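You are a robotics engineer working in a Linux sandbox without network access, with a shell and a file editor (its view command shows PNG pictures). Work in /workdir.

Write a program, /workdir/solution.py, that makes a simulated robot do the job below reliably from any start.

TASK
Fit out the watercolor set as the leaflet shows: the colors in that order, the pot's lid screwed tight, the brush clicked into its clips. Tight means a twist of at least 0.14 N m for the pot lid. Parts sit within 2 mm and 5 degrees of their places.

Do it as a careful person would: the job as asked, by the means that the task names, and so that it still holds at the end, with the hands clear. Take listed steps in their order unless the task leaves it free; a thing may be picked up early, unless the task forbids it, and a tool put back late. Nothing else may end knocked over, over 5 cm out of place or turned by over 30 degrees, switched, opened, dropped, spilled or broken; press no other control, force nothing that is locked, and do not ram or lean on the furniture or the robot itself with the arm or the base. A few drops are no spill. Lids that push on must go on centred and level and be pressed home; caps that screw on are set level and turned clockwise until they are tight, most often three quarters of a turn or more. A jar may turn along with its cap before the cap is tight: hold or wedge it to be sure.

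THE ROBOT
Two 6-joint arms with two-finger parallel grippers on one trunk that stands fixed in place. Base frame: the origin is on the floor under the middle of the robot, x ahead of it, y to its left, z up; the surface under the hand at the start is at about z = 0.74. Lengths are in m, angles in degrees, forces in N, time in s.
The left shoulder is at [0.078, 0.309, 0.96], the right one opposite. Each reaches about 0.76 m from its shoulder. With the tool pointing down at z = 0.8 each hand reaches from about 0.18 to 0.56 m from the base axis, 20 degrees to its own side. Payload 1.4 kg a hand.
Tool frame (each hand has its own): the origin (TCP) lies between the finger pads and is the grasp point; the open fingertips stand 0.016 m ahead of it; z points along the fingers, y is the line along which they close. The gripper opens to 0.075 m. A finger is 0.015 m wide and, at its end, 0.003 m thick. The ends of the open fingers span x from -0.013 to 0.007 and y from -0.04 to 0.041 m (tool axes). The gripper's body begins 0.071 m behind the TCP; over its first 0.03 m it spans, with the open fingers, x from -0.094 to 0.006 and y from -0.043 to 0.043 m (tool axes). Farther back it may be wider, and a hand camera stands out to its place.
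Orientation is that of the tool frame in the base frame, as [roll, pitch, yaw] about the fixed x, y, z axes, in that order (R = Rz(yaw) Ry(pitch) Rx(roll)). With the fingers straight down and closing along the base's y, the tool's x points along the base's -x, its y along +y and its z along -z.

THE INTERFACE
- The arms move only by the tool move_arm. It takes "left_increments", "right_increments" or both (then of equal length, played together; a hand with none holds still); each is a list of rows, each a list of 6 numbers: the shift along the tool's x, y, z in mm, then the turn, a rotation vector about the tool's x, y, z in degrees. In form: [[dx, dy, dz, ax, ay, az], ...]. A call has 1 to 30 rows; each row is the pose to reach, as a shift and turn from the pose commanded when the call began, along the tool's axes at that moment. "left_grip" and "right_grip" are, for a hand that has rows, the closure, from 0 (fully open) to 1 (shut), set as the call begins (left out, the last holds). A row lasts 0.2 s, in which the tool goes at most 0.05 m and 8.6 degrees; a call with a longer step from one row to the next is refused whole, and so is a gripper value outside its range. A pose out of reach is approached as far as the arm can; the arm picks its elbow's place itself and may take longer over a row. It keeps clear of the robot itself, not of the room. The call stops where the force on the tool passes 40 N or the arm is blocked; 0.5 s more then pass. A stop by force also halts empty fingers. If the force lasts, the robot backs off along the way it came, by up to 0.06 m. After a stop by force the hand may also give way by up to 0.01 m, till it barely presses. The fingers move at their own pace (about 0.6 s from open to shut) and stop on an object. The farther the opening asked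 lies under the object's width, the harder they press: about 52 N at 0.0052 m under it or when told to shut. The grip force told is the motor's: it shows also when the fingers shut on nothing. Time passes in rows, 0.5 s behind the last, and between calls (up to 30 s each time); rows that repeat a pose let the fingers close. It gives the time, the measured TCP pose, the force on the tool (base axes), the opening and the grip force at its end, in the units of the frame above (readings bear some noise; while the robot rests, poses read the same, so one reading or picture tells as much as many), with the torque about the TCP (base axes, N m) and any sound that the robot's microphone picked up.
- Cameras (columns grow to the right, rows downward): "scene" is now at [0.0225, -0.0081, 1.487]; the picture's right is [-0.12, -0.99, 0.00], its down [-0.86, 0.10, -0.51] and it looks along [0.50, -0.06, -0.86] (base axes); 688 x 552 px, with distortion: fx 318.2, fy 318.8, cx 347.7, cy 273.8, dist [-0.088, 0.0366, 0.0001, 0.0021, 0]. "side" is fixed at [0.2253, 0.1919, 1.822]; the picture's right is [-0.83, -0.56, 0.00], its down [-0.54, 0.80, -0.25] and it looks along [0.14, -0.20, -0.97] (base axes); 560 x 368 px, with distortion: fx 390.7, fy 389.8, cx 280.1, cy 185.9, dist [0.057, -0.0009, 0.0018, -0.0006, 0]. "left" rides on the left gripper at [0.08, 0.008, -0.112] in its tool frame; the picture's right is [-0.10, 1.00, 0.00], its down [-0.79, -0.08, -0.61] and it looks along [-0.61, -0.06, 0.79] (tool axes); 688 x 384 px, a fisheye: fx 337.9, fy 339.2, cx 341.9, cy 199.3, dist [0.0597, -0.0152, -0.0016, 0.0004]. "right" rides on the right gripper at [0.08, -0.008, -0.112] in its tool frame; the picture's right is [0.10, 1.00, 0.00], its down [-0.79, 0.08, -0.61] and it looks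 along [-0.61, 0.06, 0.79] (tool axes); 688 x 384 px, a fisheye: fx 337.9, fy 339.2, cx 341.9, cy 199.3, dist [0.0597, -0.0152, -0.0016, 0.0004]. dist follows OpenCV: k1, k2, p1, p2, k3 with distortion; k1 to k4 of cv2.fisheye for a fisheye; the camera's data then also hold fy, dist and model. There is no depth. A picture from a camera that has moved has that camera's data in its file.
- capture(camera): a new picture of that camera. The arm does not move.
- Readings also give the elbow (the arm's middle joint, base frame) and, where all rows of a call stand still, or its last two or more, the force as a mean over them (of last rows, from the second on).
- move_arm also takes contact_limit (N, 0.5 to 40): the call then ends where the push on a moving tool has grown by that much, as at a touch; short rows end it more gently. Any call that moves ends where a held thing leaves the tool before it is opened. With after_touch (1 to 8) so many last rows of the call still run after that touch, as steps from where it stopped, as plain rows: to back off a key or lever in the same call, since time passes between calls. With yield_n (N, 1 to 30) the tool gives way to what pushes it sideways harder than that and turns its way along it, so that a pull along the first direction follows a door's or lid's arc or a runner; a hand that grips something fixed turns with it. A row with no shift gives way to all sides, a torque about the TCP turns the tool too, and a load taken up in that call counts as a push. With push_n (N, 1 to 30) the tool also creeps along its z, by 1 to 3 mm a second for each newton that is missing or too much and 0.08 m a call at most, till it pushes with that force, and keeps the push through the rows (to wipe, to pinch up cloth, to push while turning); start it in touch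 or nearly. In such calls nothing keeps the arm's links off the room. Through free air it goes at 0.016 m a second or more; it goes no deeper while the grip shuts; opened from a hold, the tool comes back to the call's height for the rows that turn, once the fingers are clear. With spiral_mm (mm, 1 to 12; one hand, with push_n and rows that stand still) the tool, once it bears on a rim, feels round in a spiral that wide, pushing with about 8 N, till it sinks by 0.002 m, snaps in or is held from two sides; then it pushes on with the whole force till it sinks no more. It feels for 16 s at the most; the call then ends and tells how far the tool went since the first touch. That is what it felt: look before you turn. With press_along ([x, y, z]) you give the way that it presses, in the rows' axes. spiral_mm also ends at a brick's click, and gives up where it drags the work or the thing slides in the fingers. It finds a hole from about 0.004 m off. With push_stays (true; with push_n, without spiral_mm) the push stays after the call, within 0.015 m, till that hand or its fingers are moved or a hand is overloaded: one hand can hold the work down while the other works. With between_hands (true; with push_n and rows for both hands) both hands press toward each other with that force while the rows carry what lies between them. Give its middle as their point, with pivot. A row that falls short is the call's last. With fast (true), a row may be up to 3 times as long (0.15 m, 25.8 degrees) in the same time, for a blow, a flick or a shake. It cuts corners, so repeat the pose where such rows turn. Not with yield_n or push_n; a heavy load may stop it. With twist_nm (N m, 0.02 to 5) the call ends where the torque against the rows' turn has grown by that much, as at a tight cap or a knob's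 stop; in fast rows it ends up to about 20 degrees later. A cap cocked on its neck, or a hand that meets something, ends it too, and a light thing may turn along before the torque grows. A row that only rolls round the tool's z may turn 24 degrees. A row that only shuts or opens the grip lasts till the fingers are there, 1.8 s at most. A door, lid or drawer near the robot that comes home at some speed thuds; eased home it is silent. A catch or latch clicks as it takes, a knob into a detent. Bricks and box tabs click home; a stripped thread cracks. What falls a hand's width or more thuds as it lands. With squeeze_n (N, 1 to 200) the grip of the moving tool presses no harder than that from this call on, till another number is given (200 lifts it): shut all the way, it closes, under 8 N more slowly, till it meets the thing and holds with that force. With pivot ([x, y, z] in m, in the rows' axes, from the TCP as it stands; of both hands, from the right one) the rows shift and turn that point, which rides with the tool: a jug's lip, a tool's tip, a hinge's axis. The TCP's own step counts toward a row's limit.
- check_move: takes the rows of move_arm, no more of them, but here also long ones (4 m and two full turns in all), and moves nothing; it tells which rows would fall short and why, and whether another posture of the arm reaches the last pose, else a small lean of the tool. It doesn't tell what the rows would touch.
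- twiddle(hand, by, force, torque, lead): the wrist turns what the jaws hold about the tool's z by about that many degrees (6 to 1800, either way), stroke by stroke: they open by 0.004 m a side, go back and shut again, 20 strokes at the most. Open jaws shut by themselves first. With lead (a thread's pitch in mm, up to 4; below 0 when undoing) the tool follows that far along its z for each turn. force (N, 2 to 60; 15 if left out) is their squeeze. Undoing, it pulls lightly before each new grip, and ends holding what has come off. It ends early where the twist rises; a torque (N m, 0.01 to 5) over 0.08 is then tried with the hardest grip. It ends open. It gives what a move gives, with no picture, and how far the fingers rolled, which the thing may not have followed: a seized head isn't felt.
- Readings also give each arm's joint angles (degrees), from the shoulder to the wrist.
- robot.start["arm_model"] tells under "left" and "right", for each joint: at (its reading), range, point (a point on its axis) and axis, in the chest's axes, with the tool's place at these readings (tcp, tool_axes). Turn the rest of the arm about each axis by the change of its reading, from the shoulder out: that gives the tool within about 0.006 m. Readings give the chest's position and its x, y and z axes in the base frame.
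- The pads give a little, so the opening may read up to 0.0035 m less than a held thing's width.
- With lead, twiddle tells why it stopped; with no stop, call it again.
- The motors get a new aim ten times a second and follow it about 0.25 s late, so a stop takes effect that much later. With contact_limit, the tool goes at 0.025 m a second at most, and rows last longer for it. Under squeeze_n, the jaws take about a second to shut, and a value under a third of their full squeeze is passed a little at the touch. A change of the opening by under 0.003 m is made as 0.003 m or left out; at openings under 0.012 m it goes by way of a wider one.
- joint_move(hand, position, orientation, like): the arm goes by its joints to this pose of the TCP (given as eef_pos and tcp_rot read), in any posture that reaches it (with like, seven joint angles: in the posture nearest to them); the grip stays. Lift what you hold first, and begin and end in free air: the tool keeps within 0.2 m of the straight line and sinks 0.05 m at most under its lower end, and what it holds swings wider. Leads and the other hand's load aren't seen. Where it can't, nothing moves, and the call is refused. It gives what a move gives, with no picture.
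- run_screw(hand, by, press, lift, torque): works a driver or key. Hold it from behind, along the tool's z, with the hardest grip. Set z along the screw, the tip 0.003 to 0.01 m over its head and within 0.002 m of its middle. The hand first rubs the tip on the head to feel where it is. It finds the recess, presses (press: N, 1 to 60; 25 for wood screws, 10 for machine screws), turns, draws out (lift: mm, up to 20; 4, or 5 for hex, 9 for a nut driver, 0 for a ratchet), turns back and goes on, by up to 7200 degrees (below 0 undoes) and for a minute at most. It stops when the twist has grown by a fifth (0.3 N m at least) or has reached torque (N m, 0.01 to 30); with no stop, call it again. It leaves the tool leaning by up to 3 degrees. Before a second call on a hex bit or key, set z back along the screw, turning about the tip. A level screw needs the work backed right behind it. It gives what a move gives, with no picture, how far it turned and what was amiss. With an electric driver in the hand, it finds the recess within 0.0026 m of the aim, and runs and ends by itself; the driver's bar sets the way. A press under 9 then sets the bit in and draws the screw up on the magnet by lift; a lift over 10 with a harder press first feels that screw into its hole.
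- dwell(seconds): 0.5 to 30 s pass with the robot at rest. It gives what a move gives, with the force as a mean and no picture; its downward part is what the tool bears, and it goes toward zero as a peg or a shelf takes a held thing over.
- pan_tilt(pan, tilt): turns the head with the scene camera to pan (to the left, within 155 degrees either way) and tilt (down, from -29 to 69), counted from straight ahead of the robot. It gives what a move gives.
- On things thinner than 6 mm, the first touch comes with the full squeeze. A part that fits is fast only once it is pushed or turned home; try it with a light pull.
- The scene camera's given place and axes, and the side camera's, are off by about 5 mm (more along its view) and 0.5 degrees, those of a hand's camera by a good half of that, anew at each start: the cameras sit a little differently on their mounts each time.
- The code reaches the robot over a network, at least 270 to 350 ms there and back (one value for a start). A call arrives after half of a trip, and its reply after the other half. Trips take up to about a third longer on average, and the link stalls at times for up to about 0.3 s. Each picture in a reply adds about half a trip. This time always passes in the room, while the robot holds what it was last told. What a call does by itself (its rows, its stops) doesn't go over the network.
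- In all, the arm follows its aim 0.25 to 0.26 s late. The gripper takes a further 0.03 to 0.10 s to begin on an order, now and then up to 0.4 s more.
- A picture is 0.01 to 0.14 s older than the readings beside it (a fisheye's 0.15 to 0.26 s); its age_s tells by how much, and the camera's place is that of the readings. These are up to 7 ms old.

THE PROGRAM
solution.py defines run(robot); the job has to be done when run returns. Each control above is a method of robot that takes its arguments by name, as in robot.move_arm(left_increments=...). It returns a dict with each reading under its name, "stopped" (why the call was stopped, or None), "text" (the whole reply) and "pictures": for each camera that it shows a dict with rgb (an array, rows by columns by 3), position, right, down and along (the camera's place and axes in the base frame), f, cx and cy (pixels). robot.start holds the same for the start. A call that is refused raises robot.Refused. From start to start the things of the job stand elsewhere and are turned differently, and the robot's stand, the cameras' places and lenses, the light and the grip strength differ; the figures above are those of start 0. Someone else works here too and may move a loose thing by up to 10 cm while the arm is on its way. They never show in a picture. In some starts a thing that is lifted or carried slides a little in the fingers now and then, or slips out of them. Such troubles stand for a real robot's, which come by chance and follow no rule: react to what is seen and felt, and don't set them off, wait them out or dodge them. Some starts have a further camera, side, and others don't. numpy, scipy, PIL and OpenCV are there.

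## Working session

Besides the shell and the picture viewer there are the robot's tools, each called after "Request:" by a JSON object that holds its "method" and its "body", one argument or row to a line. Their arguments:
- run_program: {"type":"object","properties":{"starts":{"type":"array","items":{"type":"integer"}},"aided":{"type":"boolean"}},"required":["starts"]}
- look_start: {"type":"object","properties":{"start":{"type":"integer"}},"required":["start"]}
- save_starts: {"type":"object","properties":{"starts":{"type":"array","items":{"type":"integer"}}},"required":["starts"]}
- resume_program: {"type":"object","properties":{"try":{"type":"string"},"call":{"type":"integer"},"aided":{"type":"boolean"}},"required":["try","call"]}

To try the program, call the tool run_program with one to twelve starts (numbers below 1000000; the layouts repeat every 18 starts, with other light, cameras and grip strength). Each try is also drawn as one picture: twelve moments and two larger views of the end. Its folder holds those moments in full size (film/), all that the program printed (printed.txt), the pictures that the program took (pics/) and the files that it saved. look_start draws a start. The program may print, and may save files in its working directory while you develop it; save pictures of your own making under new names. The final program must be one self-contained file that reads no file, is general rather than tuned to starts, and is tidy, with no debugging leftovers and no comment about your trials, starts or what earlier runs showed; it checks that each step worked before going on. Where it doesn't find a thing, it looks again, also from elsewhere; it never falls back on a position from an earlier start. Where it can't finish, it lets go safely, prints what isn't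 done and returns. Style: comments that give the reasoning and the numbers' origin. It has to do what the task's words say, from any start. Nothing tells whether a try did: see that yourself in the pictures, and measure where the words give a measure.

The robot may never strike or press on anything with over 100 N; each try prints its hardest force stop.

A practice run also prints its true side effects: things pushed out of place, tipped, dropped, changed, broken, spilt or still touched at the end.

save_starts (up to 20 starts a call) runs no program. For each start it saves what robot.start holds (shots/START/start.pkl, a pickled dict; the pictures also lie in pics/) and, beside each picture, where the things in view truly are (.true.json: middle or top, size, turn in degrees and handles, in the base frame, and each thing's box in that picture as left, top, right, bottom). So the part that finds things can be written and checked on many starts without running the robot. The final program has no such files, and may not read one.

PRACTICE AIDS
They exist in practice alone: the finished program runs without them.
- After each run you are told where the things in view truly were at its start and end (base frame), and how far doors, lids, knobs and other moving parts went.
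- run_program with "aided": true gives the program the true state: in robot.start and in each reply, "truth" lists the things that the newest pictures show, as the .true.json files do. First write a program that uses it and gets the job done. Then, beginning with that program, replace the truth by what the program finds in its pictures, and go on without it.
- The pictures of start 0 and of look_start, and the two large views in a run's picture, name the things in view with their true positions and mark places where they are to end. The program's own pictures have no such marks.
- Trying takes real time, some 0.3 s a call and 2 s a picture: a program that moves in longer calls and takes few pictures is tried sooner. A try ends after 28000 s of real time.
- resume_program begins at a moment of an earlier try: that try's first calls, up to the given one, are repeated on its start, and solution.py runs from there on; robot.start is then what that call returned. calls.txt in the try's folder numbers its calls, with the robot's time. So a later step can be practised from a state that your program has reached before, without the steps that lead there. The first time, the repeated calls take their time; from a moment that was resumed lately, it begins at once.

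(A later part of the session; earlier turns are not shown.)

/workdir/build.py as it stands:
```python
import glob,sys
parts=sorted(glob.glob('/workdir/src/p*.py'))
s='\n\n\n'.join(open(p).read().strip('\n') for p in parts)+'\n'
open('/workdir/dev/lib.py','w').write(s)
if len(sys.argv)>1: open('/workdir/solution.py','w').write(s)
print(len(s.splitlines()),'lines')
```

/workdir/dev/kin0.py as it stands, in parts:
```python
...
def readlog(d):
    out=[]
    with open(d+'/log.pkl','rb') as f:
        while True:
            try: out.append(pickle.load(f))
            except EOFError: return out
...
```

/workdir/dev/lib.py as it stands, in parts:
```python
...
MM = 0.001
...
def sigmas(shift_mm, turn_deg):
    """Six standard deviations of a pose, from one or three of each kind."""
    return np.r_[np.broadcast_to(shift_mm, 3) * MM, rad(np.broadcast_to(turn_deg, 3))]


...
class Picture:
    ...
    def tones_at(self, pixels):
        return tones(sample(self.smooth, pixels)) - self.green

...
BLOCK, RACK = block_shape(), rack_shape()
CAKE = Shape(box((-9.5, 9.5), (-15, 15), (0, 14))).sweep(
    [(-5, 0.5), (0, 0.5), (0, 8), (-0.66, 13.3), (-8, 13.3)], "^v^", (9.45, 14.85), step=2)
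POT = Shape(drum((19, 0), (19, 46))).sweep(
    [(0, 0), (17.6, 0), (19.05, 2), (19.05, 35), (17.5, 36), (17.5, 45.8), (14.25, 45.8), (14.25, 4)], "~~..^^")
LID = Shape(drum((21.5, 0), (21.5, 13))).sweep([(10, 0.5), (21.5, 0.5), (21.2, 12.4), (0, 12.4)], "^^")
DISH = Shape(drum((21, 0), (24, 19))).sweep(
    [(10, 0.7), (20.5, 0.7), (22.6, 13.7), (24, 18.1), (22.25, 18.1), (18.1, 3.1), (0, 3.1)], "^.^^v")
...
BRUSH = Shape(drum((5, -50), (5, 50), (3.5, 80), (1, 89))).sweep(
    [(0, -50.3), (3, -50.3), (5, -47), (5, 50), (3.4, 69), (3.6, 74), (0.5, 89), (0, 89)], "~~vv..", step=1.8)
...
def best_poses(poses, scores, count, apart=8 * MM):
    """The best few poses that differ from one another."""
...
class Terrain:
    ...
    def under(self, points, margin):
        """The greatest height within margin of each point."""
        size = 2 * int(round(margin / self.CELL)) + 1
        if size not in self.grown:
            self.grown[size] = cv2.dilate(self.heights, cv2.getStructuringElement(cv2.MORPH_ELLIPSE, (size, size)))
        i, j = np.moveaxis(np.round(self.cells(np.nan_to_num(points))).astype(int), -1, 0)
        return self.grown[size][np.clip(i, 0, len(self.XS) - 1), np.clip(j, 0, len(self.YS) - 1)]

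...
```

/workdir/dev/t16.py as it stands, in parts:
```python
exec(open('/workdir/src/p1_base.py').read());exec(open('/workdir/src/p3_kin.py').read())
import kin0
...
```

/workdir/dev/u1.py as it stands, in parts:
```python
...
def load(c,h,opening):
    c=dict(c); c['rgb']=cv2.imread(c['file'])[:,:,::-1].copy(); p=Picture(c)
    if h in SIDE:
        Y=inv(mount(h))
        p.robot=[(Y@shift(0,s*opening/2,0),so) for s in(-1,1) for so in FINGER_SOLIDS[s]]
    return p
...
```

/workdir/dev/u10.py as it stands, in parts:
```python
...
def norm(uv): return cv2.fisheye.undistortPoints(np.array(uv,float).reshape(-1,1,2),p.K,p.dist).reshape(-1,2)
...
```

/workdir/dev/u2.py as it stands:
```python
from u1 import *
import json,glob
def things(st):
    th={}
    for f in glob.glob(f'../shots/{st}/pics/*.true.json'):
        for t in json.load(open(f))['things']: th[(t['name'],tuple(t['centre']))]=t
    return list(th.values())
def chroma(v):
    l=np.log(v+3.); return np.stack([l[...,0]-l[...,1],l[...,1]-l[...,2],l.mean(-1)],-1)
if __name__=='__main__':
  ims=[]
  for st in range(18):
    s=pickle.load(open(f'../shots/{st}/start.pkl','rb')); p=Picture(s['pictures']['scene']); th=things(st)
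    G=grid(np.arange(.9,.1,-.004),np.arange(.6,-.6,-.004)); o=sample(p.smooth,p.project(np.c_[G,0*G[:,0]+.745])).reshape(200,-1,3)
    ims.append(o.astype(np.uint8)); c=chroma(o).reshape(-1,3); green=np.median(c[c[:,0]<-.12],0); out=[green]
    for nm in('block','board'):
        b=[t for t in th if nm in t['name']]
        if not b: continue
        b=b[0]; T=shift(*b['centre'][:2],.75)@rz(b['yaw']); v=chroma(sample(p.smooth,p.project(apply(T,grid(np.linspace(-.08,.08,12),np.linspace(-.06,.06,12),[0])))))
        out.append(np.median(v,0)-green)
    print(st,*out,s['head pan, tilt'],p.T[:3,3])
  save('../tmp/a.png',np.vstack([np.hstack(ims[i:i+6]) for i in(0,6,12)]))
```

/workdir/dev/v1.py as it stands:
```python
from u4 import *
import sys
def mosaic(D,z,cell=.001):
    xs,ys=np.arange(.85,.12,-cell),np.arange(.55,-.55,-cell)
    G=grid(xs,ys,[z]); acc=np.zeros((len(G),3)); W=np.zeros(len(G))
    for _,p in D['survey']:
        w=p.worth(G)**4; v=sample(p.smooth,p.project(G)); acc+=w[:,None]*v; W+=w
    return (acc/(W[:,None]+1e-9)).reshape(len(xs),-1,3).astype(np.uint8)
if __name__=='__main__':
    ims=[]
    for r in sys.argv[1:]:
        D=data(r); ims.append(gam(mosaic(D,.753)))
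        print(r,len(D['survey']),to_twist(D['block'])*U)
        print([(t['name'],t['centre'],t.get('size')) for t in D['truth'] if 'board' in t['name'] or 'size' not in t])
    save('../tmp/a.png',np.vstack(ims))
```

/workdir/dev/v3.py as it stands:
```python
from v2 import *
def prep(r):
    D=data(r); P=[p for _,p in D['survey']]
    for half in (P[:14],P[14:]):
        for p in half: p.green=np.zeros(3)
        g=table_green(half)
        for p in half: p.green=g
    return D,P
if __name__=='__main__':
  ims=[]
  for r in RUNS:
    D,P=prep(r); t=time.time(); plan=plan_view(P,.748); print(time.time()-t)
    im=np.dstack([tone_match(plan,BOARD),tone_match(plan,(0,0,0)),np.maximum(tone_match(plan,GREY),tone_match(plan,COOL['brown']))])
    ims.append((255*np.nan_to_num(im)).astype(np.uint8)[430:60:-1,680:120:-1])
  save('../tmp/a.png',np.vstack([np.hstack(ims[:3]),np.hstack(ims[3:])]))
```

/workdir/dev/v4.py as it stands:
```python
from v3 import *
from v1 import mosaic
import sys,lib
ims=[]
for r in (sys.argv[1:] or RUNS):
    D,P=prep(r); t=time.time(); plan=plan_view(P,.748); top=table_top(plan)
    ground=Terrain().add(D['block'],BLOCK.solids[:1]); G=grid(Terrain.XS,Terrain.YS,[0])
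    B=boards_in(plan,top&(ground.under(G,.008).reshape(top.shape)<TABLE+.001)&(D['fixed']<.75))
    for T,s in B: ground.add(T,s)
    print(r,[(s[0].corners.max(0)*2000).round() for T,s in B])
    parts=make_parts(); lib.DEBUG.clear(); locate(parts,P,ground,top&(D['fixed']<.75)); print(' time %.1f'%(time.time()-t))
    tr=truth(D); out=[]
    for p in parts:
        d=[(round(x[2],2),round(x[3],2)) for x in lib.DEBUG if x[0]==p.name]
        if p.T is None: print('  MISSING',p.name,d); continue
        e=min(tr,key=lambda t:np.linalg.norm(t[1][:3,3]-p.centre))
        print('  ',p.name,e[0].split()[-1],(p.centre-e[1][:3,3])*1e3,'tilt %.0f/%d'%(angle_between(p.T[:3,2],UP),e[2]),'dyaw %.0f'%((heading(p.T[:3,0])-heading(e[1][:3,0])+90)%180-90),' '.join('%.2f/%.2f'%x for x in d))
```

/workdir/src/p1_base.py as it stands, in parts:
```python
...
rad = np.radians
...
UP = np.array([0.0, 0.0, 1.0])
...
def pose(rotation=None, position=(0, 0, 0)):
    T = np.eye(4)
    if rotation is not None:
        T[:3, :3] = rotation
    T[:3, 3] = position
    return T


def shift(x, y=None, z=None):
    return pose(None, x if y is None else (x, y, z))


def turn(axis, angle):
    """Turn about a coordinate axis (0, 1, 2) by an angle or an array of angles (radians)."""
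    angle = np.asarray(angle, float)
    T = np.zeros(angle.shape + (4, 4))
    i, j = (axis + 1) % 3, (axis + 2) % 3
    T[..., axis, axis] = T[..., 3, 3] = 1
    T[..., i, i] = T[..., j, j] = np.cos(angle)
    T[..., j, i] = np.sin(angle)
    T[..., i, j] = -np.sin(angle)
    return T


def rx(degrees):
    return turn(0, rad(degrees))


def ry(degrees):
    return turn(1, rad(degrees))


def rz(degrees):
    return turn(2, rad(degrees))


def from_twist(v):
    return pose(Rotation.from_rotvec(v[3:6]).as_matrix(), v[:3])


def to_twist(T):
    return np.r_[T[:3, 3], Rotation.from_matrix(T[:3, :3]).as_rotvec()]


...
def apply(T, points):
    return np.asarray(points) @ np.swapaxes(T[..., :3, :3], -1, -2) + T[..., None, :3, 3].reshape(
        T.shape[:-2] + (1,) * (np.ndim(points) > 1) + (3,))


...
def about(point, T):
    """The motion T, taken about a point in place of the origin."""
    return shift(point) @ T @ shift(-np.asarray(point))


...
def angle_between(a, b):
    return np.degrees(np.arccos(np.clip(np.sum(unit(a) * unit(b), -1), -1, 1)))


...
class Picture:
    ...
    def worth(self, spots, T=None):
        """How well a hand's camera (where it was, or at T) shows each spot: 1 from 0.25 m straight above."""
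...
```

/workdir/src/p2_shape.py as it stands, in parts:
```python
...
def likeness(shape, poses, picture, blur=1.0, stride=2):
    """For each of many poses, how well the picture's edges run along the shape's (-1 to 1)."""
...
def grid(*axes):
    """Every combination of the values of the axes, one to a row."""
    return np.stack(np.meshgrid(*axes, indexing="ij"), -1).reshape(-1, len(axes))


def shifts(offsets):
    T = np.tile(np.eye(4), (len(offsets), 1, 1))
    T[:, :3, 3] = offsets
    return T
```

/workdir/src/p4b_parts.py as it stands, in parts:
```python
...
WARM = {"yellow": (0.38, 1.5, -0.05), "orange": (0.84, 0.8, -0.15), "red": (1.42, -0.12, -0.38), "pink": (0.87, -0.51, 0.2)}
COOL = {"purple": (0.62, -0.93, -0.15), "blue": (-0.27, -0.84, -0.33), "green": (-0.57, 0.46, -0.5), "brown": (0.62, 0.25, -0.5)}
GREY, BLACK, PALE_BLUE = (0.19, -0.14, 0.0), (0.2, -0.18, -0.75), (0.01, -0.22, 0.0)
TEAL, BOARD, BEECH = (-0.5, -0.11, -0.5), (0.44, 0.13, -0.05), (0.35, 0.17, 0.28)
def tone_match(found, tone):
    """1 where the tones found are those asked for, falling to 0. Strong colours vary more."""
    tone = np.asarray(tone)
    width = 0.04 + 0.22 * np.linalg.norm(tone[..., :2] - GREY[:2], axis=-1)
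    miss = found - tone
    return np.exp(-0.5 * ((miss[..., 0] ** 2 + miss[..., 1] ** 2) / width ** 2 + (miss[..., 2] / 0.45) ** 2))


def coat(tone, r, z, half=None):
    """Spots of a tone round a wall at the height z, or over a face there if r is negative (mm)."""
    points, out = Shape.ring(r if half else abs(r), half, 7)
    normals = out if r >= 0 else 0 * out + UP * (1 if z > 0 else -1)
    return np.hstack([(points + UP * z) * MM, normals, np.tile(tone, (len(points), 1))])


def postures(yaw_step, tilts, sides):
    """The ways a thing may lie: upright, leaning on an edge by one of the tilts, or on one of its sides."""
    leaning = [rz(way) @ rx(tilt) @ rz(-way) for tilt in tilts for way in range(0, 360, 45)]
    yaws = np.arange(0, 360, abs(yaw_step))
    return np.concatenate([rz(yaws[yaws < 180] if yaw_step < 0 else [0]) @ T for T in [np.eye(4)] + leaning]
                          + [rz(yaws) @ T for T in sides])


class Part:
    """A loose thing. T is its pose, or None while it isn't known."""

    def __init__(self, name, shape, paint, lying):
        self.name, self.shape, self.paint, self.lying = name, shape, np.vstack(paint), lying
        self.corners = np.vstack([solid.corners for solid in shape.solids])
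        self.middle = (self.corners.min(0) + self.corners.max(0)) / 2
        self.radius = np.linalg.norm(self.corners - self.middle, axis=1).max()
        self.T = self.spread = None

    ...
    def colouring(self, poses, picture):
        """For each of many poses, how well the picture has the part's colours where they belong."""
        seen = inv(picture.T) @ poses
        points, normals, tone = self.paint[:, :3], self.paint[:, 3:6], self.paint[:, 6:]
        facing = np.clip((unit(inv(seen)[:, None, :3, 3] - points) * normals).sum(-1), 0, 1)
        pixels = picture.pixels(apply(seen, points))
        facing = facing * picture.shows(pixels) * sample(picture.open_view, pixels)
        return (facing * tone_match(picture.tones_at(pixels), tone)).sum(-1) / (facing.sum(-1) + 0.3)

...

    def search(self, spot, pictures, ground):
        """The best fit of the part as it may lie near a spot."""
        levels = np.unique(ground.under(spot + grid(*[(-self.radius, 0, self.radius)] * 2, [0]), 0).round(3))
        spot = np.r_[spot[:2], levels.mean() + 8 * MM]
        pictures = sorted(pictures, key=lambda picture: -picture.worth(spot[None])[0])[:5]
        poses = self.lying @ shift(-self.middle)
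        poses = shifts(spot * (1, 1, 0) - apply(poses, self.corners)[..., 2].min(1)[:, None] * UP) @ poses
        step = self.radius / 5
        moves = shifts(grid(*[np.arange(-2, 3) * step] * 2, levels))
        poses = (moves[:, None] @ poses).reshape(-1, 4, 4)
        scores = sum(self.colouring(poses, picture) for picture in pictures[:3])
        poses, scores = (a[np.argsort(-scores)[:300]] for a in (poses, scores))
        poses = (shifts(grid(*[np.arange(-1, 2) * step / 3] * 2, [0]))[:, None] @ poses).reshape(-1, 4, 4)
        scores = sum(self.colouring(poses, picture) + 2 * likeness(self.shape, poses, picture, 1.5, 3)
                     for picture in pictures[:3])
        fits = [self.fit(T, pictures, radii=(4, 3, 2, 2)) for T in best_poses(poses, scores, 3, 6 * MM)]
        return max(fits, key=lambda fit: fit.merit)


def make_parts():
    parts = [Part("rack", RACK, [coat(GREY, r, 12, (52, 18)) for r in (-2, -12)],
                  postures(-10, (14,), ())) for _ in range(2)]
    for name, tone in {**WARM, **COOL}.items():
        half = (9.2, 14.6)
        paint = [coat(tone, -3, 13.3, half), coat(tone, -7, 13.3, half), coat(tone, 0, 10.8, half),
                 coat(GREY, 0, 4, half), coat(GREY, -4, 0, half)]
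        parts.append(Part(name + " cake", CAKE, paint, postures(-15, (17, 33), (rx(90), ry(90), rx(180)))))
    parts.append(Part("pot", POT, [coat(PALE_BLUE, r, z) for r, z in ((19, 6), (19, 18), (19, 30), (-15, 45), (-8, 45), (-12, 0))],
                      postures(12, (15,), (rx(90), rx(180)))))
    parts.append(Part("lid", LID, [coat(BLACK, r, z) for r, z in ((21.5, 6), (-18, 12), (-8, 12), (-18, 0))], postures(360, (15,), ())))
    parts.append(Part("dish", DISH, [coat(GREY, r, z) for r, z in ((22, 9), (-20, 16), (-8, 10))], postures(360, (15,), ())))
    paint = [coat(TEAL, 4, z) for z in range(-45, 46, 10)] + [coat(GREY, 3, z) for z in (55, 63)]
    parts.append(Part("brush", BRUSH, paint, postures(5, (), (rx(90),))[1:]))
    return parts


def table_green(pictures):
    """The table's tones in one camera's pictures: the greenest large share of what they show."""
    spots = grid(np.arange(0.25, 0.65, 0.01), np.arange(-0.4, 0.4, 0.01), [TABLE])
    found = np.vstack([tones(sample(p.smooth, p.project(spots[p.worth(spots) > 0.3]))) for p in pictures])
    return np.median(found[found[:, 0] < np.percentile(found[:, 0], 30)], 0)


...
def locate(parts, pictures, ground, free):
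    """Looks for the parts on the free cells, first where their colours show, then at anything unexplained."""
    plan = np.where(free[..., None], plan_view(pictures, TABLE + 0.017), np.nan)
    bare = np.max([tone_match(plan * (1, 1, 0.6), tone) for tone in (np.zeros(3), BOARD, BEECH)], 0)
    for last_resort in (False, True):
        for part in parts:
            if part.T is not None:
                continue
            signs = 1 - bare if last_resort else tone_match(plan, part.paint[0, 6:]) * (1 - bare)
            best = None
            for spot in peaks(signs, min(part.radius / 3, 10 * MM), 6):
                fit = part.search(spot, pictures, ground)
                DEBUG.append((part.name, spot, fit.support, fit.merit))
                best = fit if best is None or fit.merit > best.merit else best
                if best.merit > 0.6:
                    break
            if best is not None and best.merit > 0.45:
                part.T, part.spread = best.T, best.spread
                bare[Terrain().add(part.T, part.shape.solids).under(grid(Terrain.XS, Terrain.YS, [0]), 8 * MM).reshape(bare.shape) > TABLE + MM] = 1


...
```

```bash
cd /workdir && python - <<'E'
s=open('src/p4b_parts.py').read()
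s=s.replace('''    """1 where the tones found are those asked for, falling to 0. Strong colours vary more."""
    tone = np.asarray(tone)
    width = 0.04 + 0.22 * np.linalg.norm(tone[..., :2] - GREY[:2], axis=-1)
    miss = found - tone
    return np.exp(-0.5 * ((miss[..., 0] ** 2 + miss[..., 1] ** 2) / width ** 2 + (miss[..., 2] / 0.45) ** 2))''',
'''    """1 where the tones found are those asked for, falling to 0. Strong colours vary more, and
    shadows darken more than gloss brightens."""
    tone = np.asarray(tone)
    width = np.hypot(0.075, 0.25 * np.linalg.norm(tone[..., :2] - GREY[:2], axis=-1))
    red, yellow, light = np.moveaxis(found - tone, -1, 0)
    return np.exp(-0.5 * ((red ** 2 + yellow ** 2) / width ** 2 + (light / np.where(light < 0, 0.7, 0.45)) ** 2))''')
s=s.replace('''        return (facing * tone_match(picture.tones_at(pixels), tone)).sum(-1) / (facing.sum(-1) + 0.3)''',
'''        match, own = tone_match(picture.tones_at(pixels), tone), (tone == tone[0]).all(1)
        return np.sqrt(np.prod([(weight * match).sum(-1) / (weight.sum(-1) + 0.3) for weight in (facing, facing * own)], 0))''')
s=s.replace("radii=(4, 3, 2, 2)) for T in best_poses(poses, scores, 3, 6 * MM)]","radii=(5, 4, 3, 2, 2), wobble=sigmas(1.5, 0.3))\n                for T in best_poses(poses, scores, 4, 6 * MM)]")
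s=s.replace("if best.merit > 0.6:","if best.merit > 0.58:")
open('src/p4b_parts.py','w').write(s)
s=open('dev/v4.py').read()
s=s.replace("d=[(round(x[2],2),round(x[3],2)) for x in lib.DEBUG if x[0]==p.name]","d=' '.join('%.2f/%.2f'%x[2:] for x in lib.DEBUG if x[0]==p.name)[:70]").replace("' '.join('%.2f/%.2f'%x for x in d))","d)").replace("p.name,e[0].split()[-1],(p.centre-e[1][:3,3])*1e3","p.name[:6],((p.centre-e[1][:3,3])*1e3).round()")
open('dev/v4.py','w').write(s)
E
python build.py; cd dev; (python v4.py 008_start6 008_start9 008_start20 > ../tmp/o1 &  python v4.py 008_start25 008_start12 008_start13 > ../tmp/o2; wait); cat ../tmp/o1 ../tmp/o2
```

```text
1260 lines
008_start6 [array([206., 224.,  16.]), array([227., 275.,  16.])]
 time 25.2
   rack [-3. -0. -8.] tilt 6/11 dyaw 1 0.60/0.69 0.58/0.64
   rack [-2. -1. -1.] tilt 2/0 dyaw 1 0.60/0.69 0.58/0.64
   yellow [-2. -1. -2.] tilt 2/0 dyaw 1 0.77/0.69
   orange [-1. -1. -2.] tilt 1/0 dyaw -0 0.74/0.63
   red ca [-3. -1. -5.] tilt 2/0 dyaw 0 0.70/0.61
   pink c [-3. -0. -1.] tilt 28/27 dyaw -0 0.85/0.70
   purple [-2.  2. -2.] tilt 1/0 dyaw 1 0.66/0.66
   blue c [ 1.  1. -2.] tilt 1/0 dyaw 1 0.78/0.77
   green  [-3.  3. -4.] tilt 4/34 dyaw 1 0.58/0.56 0.57/0.15
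   brown  [-2. -2. -0.] tilt 91/90 dyaw 4 0.30/0.33 0.18/0.28 0.21/0.31 0.32/0.33 0.12/0.21 0.23/0.16 0.49/0.09 
   pot [ 0. -3. -2.] tilt 0/0 dyaw 32 0.74/0.58 0.24/0.11 0.40/0.11 0.23/0.11 0.23/0.10
   lid [ 1.  0. -3.] tilt 0/0 dyaw -54 0.91/0.74
   dish [ 2. -0. -3.] tilt 0/0 dyaw 77 0.70/0.57 0.25/0.31 0.17/0.25 0.22/0.16 0.19/0.28 0.17/0.26
   brush [ 1. -3. -3.] tilt 90/7 dyaw 90 0.69/0.57
008_start9 [array([227., 273.,  16.]), array([226., 208.,  16.])]
 time 19.4
   rack [-1.  1. -4.] tilt 13/13 dyaw -0 0.71/0.67 0.55/0.60
   rack [-3. -4.  2.] tilt 2/0 dyaw 0 0.71/0.67 0.55/0.60
   yellow [-1.  1. -2.] tilt 1/0 dyaw 0 0.76/0.56 0.37/0.20 0.49/0.23 0.38/0.18 0.45/0.20 0.26/0.13
   orange [ 0.  1. -2.] tilt 1/0 dyaw -0 0.77/0.69
   red ca [1. 4. 2.] tilt 1/0 dyaw -0 0.71/0.50 0.69/0.26
   pink c [ 1.  1. -2.] tilt 2/0 dyaw 1 0.74/0.68
   purple [ 1.  1. -1.] tilt 1/0 dyaw 0 0.70/0.66
   blue c [ 3. -0. -3.] tilt 2/0 dyaw -0 0.68/0.62
   green  [ 1.  3. -5.] tilt 2/0 dyaw 0 0.77/0.65
   brown  [ 2.  1. -2.] tilt 1/0 dyaw -1 0.70/0.64
   pot [-2. -1. -2.] tilt 88/92 dyaw -11 0.69/0.63
   lid [-2. -1. -5.] tilt 0/0 dyaw -31 0.88/0.74
   dish [-1. -1. -3.] tilt 1/0 dyaw -72 0.22/0.34 0.65/0.56 0.20/0.35 0.19/0.33 0.19/0.33 0.25/0.30
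   brush [-2. -0. -5.] tilt 89/7 dyaw 90 0.69/0.60
008_start20 [array([275., 228.,  16.]), array([221., 207.,  16.])]
 time 14.2
   rack [-0. -1. -0.] tilt 2/0 dyaw 0 0.72/0.76 0.82/0.83
   rack [ 2.  1. -2.] tilt 2/0 dyaw -0 0.72/0.76 0.82/0.83
   yellow [ 1.  1. -3.] tilt 2/0 dyaw -2 0.81/0.73
   orange [ 0.  1. -1.] tilt 2/0 dyaw -1 0.73/0.63
   red ca [-0.  1. -2.] tilt 0/0 dyaw -0 0.76/0.66
   pink c [-1. -0. -3.] tilt 21/16 dyaw 2 0.75/0.76
   purple [ 1.  0. -4.] tilt 2/0 dyaw 0 0.70/0.70
   blue c [-1.  0. -3.] tilt 0/0 dyaw 0 0.78/0.70
   green  [ 2. -0. -3.] tilt 2/0 dyaw 0 0.82/0.62
   brown  [ 2.  1. -3.] tilt 1/0 dyaw -0 0.82/0.75
   pot [-1. -0. -2.] tilt 177/0 dyaw 77 0.53/0.52 0.23/0.11 0.39/0.12 0.24/0.10 0.19/0.09
   lid [ 1. -1. -3.] tilt 1/0 dyaw 36 0.89/0.80
   dish [ 1. -1. -3.] tilt 2/0 dyaw -47 0.67/0.59
   brush [ 1. -1. -8.] tilt 84/7 dyaw -88 0.62/0.49
008_start25 [array([274., 227.,  16.]), array([218., 206.,  16.])]
 time 16.9
   rack [-4.  0. -4.] tilt 4/5 dyaw 0 0.69/0.72 0.57/0.63
   rack [-2. -1. -1.] tilt 3/0 dyaw 0 0.69/0.72 0.57/0.63
   yellow [-1.  1. -2.] tilt 1/0 dyaw 0 0.80/0.67
   orange [-1. -0. -2.] tilt 1/0 dyaw -0 0.78/0.62
   red ca [-1.  1. -3.] tilt 1/0 dyaw -0 0.80/0.67
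   pink c [ 0. -1. -1.] tilt 1/0 dyaw 0 0.79/0.71
   purple [-1.  1. -2.] tilt 91/90 dyaw 17 0.87/0.51
   blue c [ 1.  1. -2.] tilt 3/0 dyaw 2 0.79/0.79
   green  [-1.  1. -4.] tilt 2/0 dyaw -1 0.78/0.71
   brown  [-0.  2. -3.] tilt 2/0 dyaw 1 0.79/0.69
   pot [-1. -0. -2.] tilt 0/0 dyaw -81 0.83/0.67
   lid [ 2. -1. -2.] tilt 1/0 dyaw -14 0.82/0.72
   dish [ 3. -2. -2.] tilt 1/0 dyaw -84 0.64/0.57 0.25/0.36 0.29/0.39 0.22/0.36 0.27/0.28 0.28/0.27
   brush [ 6.  1. -9.] tilt 90/7 dyaw 89 0.69/0.50 0.50/0.42
008_start12 [array([227., 273.,  16.]), array([205., 217.,  16.])]
 time 20.2
   rack [-1.  1. -2.] tilt 2/0 dyaw 0 0.73/0.79 0.25/0.31 0.57/0.61
   rack [-0. -5.  1.] tilt 2/0 dyaw -1 0.73/0.79 0.25/0.31 0.57/0.61
   yellow [-3. -2. -1.] tilt 2/0 dyaw 0 0.76/0.62
   orange [-3. -2. -3.] tilt 2/0 dyaw -1 0.80/0.72
   red ca [-3. -2. -1.] tilt 1/0 dyaw -0 0.79/0.66
   pink c [-5.  1. -3.] tilt 1/0 dyaw 1 0.76/0.72
   purple [ 1.  0. -3.] tilt 2/0 dyaw 0 0.84/0.77
   blue c [-0. -0. -2.] tilt 0/0 dyaw -1 0.79/0.70
   green  [-5. -1.  1.] tilt 90/90 dyaw 14 0.81/0.54 0.39/0.13 0.42/0.12
   brown  [-2.  1.  1.] tilt 23/24 dyaw 0 0.81/0.59
   pot [ 0.  1. -1.] tilt 178/0 dyaw -79 0.52/0.53 0.28/0.12 0.18/0.09 0.38/0.10 0.22/0.09
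   lid [ 0. -0. -3.] tilt 0/0 dyaw -71 0.86/0.74
   dish [ 2. -1. -1.] tilt 1/0 dyaw -13 0.60/0.58 0.23/0.28 0.21/0.28 0.20/0.29 0.28/0.36 0.24/0.09
   brush [-1. -2. -7.] tilt 89/7 dyaw -89 0.63/0.56 0.56/0.44
008_start13 [array([269., 227.,  16.]), array([213., 219.,  16.])]
 time 16.3
   rack [-2.  5. -1.] tilt 2/0 dyaw 1 0.65/0.73 0.72/0.76
   rack [-3. -2. -0.] tilt 3/0 dyaw 0 0.65/0.73 0.72/0.76
   yellow [-1.  0. -2.] tilt 1/0 dyaw 0 0.81/0.67
   orange [-3. -0.  0.] tilt 11/0 dyaw 0 0.71/0.59
   red ca [-1. -0. -2.] tilt 1/0 dyaw -0 0.79/0.71
   pink c [-3. -2. -1.] tilt 2/0 dyaw 0 0.82/0.76
   purple [-1. -1. -2.] tilt 1/0 dyaw 0 0.82/0.78
   blue c [-4. -1. -3.] tilt 1/0 dyaw 1 0.80/0.71
   green  [-6.  0. -3.] tilt 16/17 dyaw 1 0.74/0.62
   brown  [-1. -0. -2.] tilt 2/0 dyaw -0 0.78/0.70
   pot [ 4. -2. -3.] tilt 91/0 dyaw -24 0.33/0.47 0.23/0.12 0.37/0.19 0.23/0.11 0.34/0.11 0.46/0.14
   lid [-0. -1. -2.] tilt 0/0 dyaw -27 0.89/0.79
   dish [-0.  1. -2.] tilt 2/0 dyaw -87 0.64/0.54 0.25/0.39 0.21/0.31 0.34/0.43 0.30/0.34 0.31/0.38
   brush [  7. -13. -12.] tilt 90/7 dyaw 90 0.63/0.45 0.76/0.53
```

```bash
cd /workdir && python - <<'E'
s=open('src/p4b_parts.py').read()
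a=s.index('def postures'); b=s.index('class Part')
s=s[:a]+'''def leaning(*tilts):
    return np.array([rz(way) @ rx(tilt) @ rz(-way) for tilt in tilts for way in range(0, 360, 45)])


def spun(poses, step, turn_deg=360):
    """The poses, turned about the vertical in steps."""
    return (rz(np.arange(0, turn_deg, step))[:, None] @ poses).reshape(-1, 4, 4)


'''+s[b:]
s=s.replace('''    """A loose thing. T is its pose, or None while it isn't known."""''','''    """A loose thing. T is its pose, or None while it isn't known. paint lists spots with their normals
    and tones, its own colour first. lying lists the ways it may lie, each as poses and their odds."""''')
a=s.index('    def search'); b=s.index('def table_green')
s=s[:a]+'''    def search(self, spot, pictures, ground):
        """The best fit of the part as it may lie near a spot. For each way of lying, the poses that
        score best are shaken up, less each round, and the best of all is fitted."""
        levels = np.unique(ground.under(spot + grid(*[(-self.radius, 0, self.radius)] * 2, [0]), 0).round(3))
        spot = np.r_[spot[:2], levels.mean() + 8 * MM]
        pictures = sorted(pictures, key=lambda picture: -picture.worth(spot[None])[0])[:5]
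        size = np.maximum(np.ptp(self.corners, axis=0) / 6, 3 * MM)
        chance, best = np.random.default_rng(0), None
        for poses, odds in self.lying:
            if best is not None and best.merit > 0.8 * odds:
                break
            poses = poses @ shift(-self.middle)
            poses = shifts(spot * (1, 1, 0) - apply(poses, self.corners)[..., 2].min(1)[:, None] * UP) @ poses
            poses = (shifts(levels[:, None] * UP)[:, None] @ poses).reshape(-1, 4, 4)
            for scale in (1, 0.7, 0.45, 0.25):
                tries = np.resize(poses, (max(400, 3 * len(poses)), 4, 4))
                shakes = chance.normal(size=(len(tries), 6)) * np.r_[size, rad([4, 4, 4])] * scale
                poses = np.concatenate([poses, tries @ about(self.middle, from_twist(shakes))])
                scores = sum(self.colouring(poses, picture) + 2 * likeness(self.shape, poses, picture, 1.5, 3)
                             for picture in pictures[:3])
                poses = poses[np.argsort(-scores)[:25]]
            fit = self.fit(poses[0], pictures, radii=(5, 4, 3, 2, 2), wobble=sigmas(1.5, 0.3))
            fit.merit *= odds
            best = fit if best is None or fit.merit > best.merit else best
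        return best


def make_parts():
    flat = np.eye(4)[None]
    parts = [Part("rack", RACK, [coat(GREY, r, 12, (52, 18)) for r in (-2, -12)],
                  [(spun(flat, 10, 180), 1), (spun(leaning(13), 10, 180), 1)]) for _ in range(2)]
    for name, tone in {**WARM, **COOL}.items():
        half = (9.2, 14.6)
        paint = [coat(tone, -3, 13.3, half), coat(tone, -7, 13.3, half), coat(tone, 0, 10.8, half),
                 coat(GREY, 0, 4, half), coat(GREY, -4, 0, half)]
        lying = [(spun(flat, 12, 180), 1), (spun(leaning(17), 15, 180), 1), (spun(leaning(33), 15, 180), 1),
                 (spun(ry(90), 12), 1), (spun(rx(90), 12), 0.9), (spun(rx(180), 12, 180), 0.85)]
        parts.append(Part(name + " cake", CAKE, paint, lying))
    paint = [coat(PALE_BLUE, r, z) for r, z in ((19, 6), (19, 18), (19, 30), (-15, 45), (-8, 45), (-12, 0))]
    parts.append(Part("pot", POT, paint, [(flat, 1), (spun(rx(90), 10), 1), (leaning(15), 1), (rx([180]), 0.8)]))
    paint = [coat(BLACK, r, z) for r, z in ((21.5, 6), (-18, 12), (-8, 12), (-18, 0))]
    parts.append(Part("lid", LID, paint, [(flat, 1), (leaning(15), 1)]))
    paint = [coat(GREY, r, z) for r, z in ((22, 9), (-20, 16), (-8, 10))]
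    parts.append(Part("dish", DISH, paint, [(flat, 1), (leaning(15), 1)]))
    paint = [coat(TEAL, 4, z) for z in range(-45, 46, 10)] + [coat(GREY, 3, z) for z in (55, 63)]
    parts.append(Part("brush", BRUSH, paint, [(spun(rx(90), 5), 1)]))
    return parts


'''+s[b:]
s=s.replace("if best.merit > 0.58:","if best.merit > 0.53:")
open('src/p4b_parts.py','w').write(s)
s=open('src/p1_base.py').read()
s=s.replace('''    return pose(Rotation.from_rotvec(v[3:6]).as_matrix(), v[:3])''','''    """A pose from a shift and a rotation vector (or many from many)."""
    T = shifts(v[..., :3])
    T[..., :3, :3] = Rotation.from_rotvec(v[..., 3:]).as_matrix()
    return T''')
s=s.replace('''def turn(axis''','''def shifts(offsets):
    T = np.tile(np.eye(4), np.shape(offsets)[:-1] + (1, 1))
    T[..., :3, 3] = offsets
    return T


def turn(axis''')
s=s.replace('''    return np.r_[T[:3, 3], Rotation.from_matrix(T[:3, :3]).as_rotvec()]''','''    return np.concatenate([T[..., :3, 3], Rotation.from_matrix(T[..., :3, :3]).as_rotvec()], -1)''')
open('src/p1_base.py','w').write(s)
s=open('src/p2_shape.py').read()
s=s[:s.index('def shifts')]
open('src/p2_shape.py','w').write(s)
s=open('dev/v4.py').read()
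s=s.replace("        print('  ',p.name[:6]","        if np.abs(p.centre-e[1][:3,3]).max()>.005 or abs(angle_between(p.T[:3,2],UP)-e[2]-83*(p.name=='brush'))>4 or len(d)>20 or float(d[-4:])<.55: print('  ',p.name[:6]")
open('dev/v4.py','w').write(s)
E
python build.py; cd dev; export OMP_NUM_THREADS=1 OPENBLAS_NUM_THREADS=1; (python v4.py 008_start6 008_start9 008_start20 > ../tmp/o1 &  python v4.py 008_start25 008_start12 008_start13 > ../tmp/o2; wait); cat ../tmp/o1 ../tmp/o2
```

```text
1277 lines
008_start6 [array([206., 224.,  16.]), array([227., 275.,  16.])]
 time 22.3
   rack [ 1.  1. -9.] tilt 8/11 dyaw 1 0.69/0.75 0.51/0.60
   red ca [-3. -1. -5.] tilt 2/0 dyaw 0 0.70/0.61
   green  [-3.  3. -6.] tilt 5/34 dyaw 2 0.61/0.58
   brown  [-2. -2. -0.] tilt 91/90 dyaw 3 0.31/0.36 0.20/0.29 0.27/0.33 0.32/0.32 0.18/0.23 0.38/0.18 0.59/0.10 
008_start9 [array([227., 273.,  16.]), array([226., 208.,  16.])]
 time 13.1
   rack [-1.  6. -2.] tilt 2/0 dyaw -1 0.71/0.66 0.55/0.62
   yellow [-2.  1. -2.] tilt 2/0 dyaw 1 0.70/0.54
008_start20 [array([275., 228.,  16.]), array([221., 207.,  16.])]
 time 13.4
   pink c [-1. -0. -3.] tilt 21/16 dyaw 2 0.75/0.76
008_start25 [array([274., 227.,  16.]), array([218., 206.,  16.])]
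 time 13.2
   purple [-1.  1. -2.] tilt 91/90 dyaw 19 0.87/0.51
   dish [ 3. -2. -0.] tilt 5/0 dyaw -87 0.57/0.53
008_start12 [array([227., 273.,  16.]), array([205., 217.,  16.])]
 time 18.1
   rack [ 2.  1. -2.] tilt 2/0 dyaw 1 0.72/0.78 0.23/0.29 0.68/0.69
   rack [-2. -0.  1.] tilt 2/0 dyaw -0 0.72/0.78 0.23/0.29 0.68/0.69
   green  [-5. -1.  1.] tilt 90/90 dyaw -2 0.81/0.54
   brown  [-2. -1. -5.] tilt 24/24 dyaw 2 0.66/0.51 0.36/0.35 0.25/0.34 0.39/0.35 0.28/0.34 0.33/0.34
   brush [ 1. -2. -5.] tilt 89/7 dyaw -90 0.67/0.59
008_start13 [array([269., 227.,  16.]), array([213., 219.,  16.])]
 time 13.5
   orange [-3. -0. -0.] tilt 11/0 dyaw 0 0.71/0.58
   pot [ 3. -2. -9.] tilt 2/0 dyaw 27 0.56/0.58
   dish [ 1. -1. -3.] tilt 3/0 dyaw -88 0.63/0.53
   brush [ 1. -7. -5.] tilt 90/7 dyaw 90 0.74/0.53
```

```bash
cd /workdir/dev && cat > v5.py <<'E'
from u2 import *
s=pickle.load(open('../shots/0/start.pkl','rb')); print(s['arm_model']['left']['range'],s['arm_model']['right']['range'])
for st in range(18):
    th=things(st); b=[t for t in th if 'block' in t['name']][0]; T=shift(*b['centre'][:2],.74)@rz(b['yaw'])
    d=lambda x,y:[int(1000*np.hypot(*(apply(T,np.array([x,y,0])*MM)[:2]-(.06,.3*k)))) for k in(1,-1)]
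    print(st,b['yaw'],'pot',d(66,44),'dish',d(66,-20),'brush',d(4,-64),'yellow',d(-75,44),'pink',d(0,44),'purple',d(-75,-16),len(th))
L=kin0.readlog('../runs/008_start20'); print({k:v for k,v in L[20][2].items() if k not in('truth','pictures')} if 'clock' in L[20][2] else {k:v for k,v in L[21][2].items() if k not in('truth','pictures')})
E
python v5.py
```

```text
[[-148.0, 173.0], [-88.0, 118.0], [0.0, 0.0], [2.0, 175.0], [-88.0, 88.0], [2.0, 178.0], [-118.0, 118.0]] [[-148.0, 173.0], [-88.0, 118.0], [0.0, 0.0], [2.0, 175.0], [-88.0, 88.0], [2.0, 178.0], [-118.0, 118.0]]
0 179.0 pot [579, 361] dish [529, 389] brush [541, 465] yellow [672, 494] pink [620, 423] purple [632, 514] 16
1 -93.0 pot [735, 569] dish [685, 507] brush [611, 489] yellow [658, 621] pink [696, 589] purple [605, 568] 16
2 -90.0 pot [690, 532] dish [644, 470] brush [569, 453] yellow [605, 585] pink [648, 553] purple [555, 533] 16
3 102.0 pot [453, 459] dish [495, 516] brush [570, 533] yellow [572, 408] pink [507, 430] purple [603, 467] 16
4 83.0 pot [440, 421] dish [492, 465] brush [564, 460] yellow [539, 326] pink [484, 373] purple [580, 378] 16
5 -176.0 pot [481, 406] dish [433, 444] brush [450, 520] yellow [580, 530] pink [525, 463] purple [543, 558] 16
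6 -6.0 pot [613, 597] dish [643, 564] brush [615, 488] yellow [489, 488] pink [554, 544] purple [523, 448] 16
7 -96.0 pot [699, 527] dish [649, 467] brush [576, 456] yellow [625, 589] pink [662, 553] purple [572, 540] 16
8 -97.0 pot [559, 461] dish [509, 410] brush [436, 423] yellow [489, 554] pink [523, 502] purple [435, 515] 16
9 -175.0 pot [560, 496] dish [518, 526] brush [543, 602] yellow [668, 627] pink [609, 557] purple [635, 650] 16
10 -97.0 pot [651, 573] dish [595, 519] brush [526, 521] yellow [596, 655] pink [622, 609] purple [539, 610] 16
11 -78.0 pot [514, 437] dish [482, 378] brush [407, 371] yellow [404, 505] pink [461, 465] purple [365, 458] 16
12 9.0 pot [602, 575] dish [646, 557] brush [639, 488] yellow [505, 445] pink [554, 513] purple [554, 422] 16
13 -90.0 pot [659, 611] dish [606, 553] brush [534, 547] yellow [596, 680] pink [626, 640] purple [540, 632] 16
14 -85.0 pot [606, 473] dish [566, 412] brush [490, 399] yellow [508, 532] pink [558, 496] purple [463, 482] 16
15 -91.0 pot [654, 470] dish [611, 409] brush [535, 395] yellow [563, 528] pink [609, 493] purple [515, 478] 16
16 -88.0 pot [717, 491] dish [677, 428] brush [601, 398] yellow [617, 526] pink [668, 503] purple [573, 471] 16
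17 15.0 pot [526, 477] dish [580, 461] brush [591, 394] yellow [461, 345] pink [492, 415] purple [518, 325] 16
{'stopped': None, 'text': "clock: 33.2\nleft_eef_pos: [0.2102, 0.0948, 0.9237]\nleft_tcp_rot: [-177.8, -2.5, -178.1]\nleft_force: [2.5, -1.6, 0.2]\nleft_ft_torque: [0.01, -0.04, -0.02]\nleft_opening: 0.075\nleft_gripper_force: 0.0\nleft_joint angles: [44.4, 3.7, 0.0, 114.1, 62.3, 86.7, 46.3]\nleft_elbow: [0.087, 0.274, 1.2229]\nright_eef_pos: [0.2193, -0.4989, 0.9703]\nright_tcp_rot: [-179.3, -0.1, 129.9]\nright_force: [2.0, -1.9, 0.6]\nright_ft_torque: [0.0, 0.0, -0.01]\nright_opening: 0.075\nright_gripper_force: 0.0\nright_joint angles: [-50.7, 5.9, 0.0, 100.7, 73.5, 90.7, -0.6]\nright_elbow: [0.0901, -0.3359, 1.2231]\nleft joints allow a turn about the tool's z of: [180.0, -70.0]\nchest position: [0.0001, 0.0001, 0.9601]\nchest axes: [[1.0, 0.0, 0.0], [0.0, 1.0, 0.0], [0.0, 0.0, 1.0]]\nhead pan, tilt: [0.0, 58.1]", 'clock': 33.2, 'left_eef_pos': [0.2102, 0.0948, 0.9237], 'left_tcp_rot': [-177.8, -2.5, -178.1], 'left_force': [2.5, -1.6, 0.2], 'left_ft_torque': [0.01, -0.04, -0.02], 'left_opening': 0.075, 'left_gripper_force': 0.0, 'left_joint angles': [44.4, 3.7, 0.0, 114.1, 62.3, 86.7, 46.3], 'left_elbow': [0.087, 0.274, 1.2229], 'right_eef_pos': [0.2193, -0.4989, 0.9703], 'right_tcp_rot': [-179.3, -0.1, 129.9], 'right_force': [2.0, -1.9, 0.6], 'right_ft_torque': [0.0, 0.0, -0.01], 'right_opening': 0.075, 'right_gripper_force': 0.0, 'right_joint angles': [-50.7, 5.9, 0.0, 100.7, 73.5, 90.7, -0.6], 'right_elbow': [0.0901, -0.3359, 1.2231], "left joints allow a turn about the tool's z of": [180.0, -70.0], 'chest position': [0.0001, 0.0001, 0.9601], 'chest axes': [[1.0, 0.0, 0.0], [0.0, 1.0, 0.0], [0.0, 0.0, 1.0]], 'head pan, tilt': [0.0, 58.1], 'n': 21}
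```

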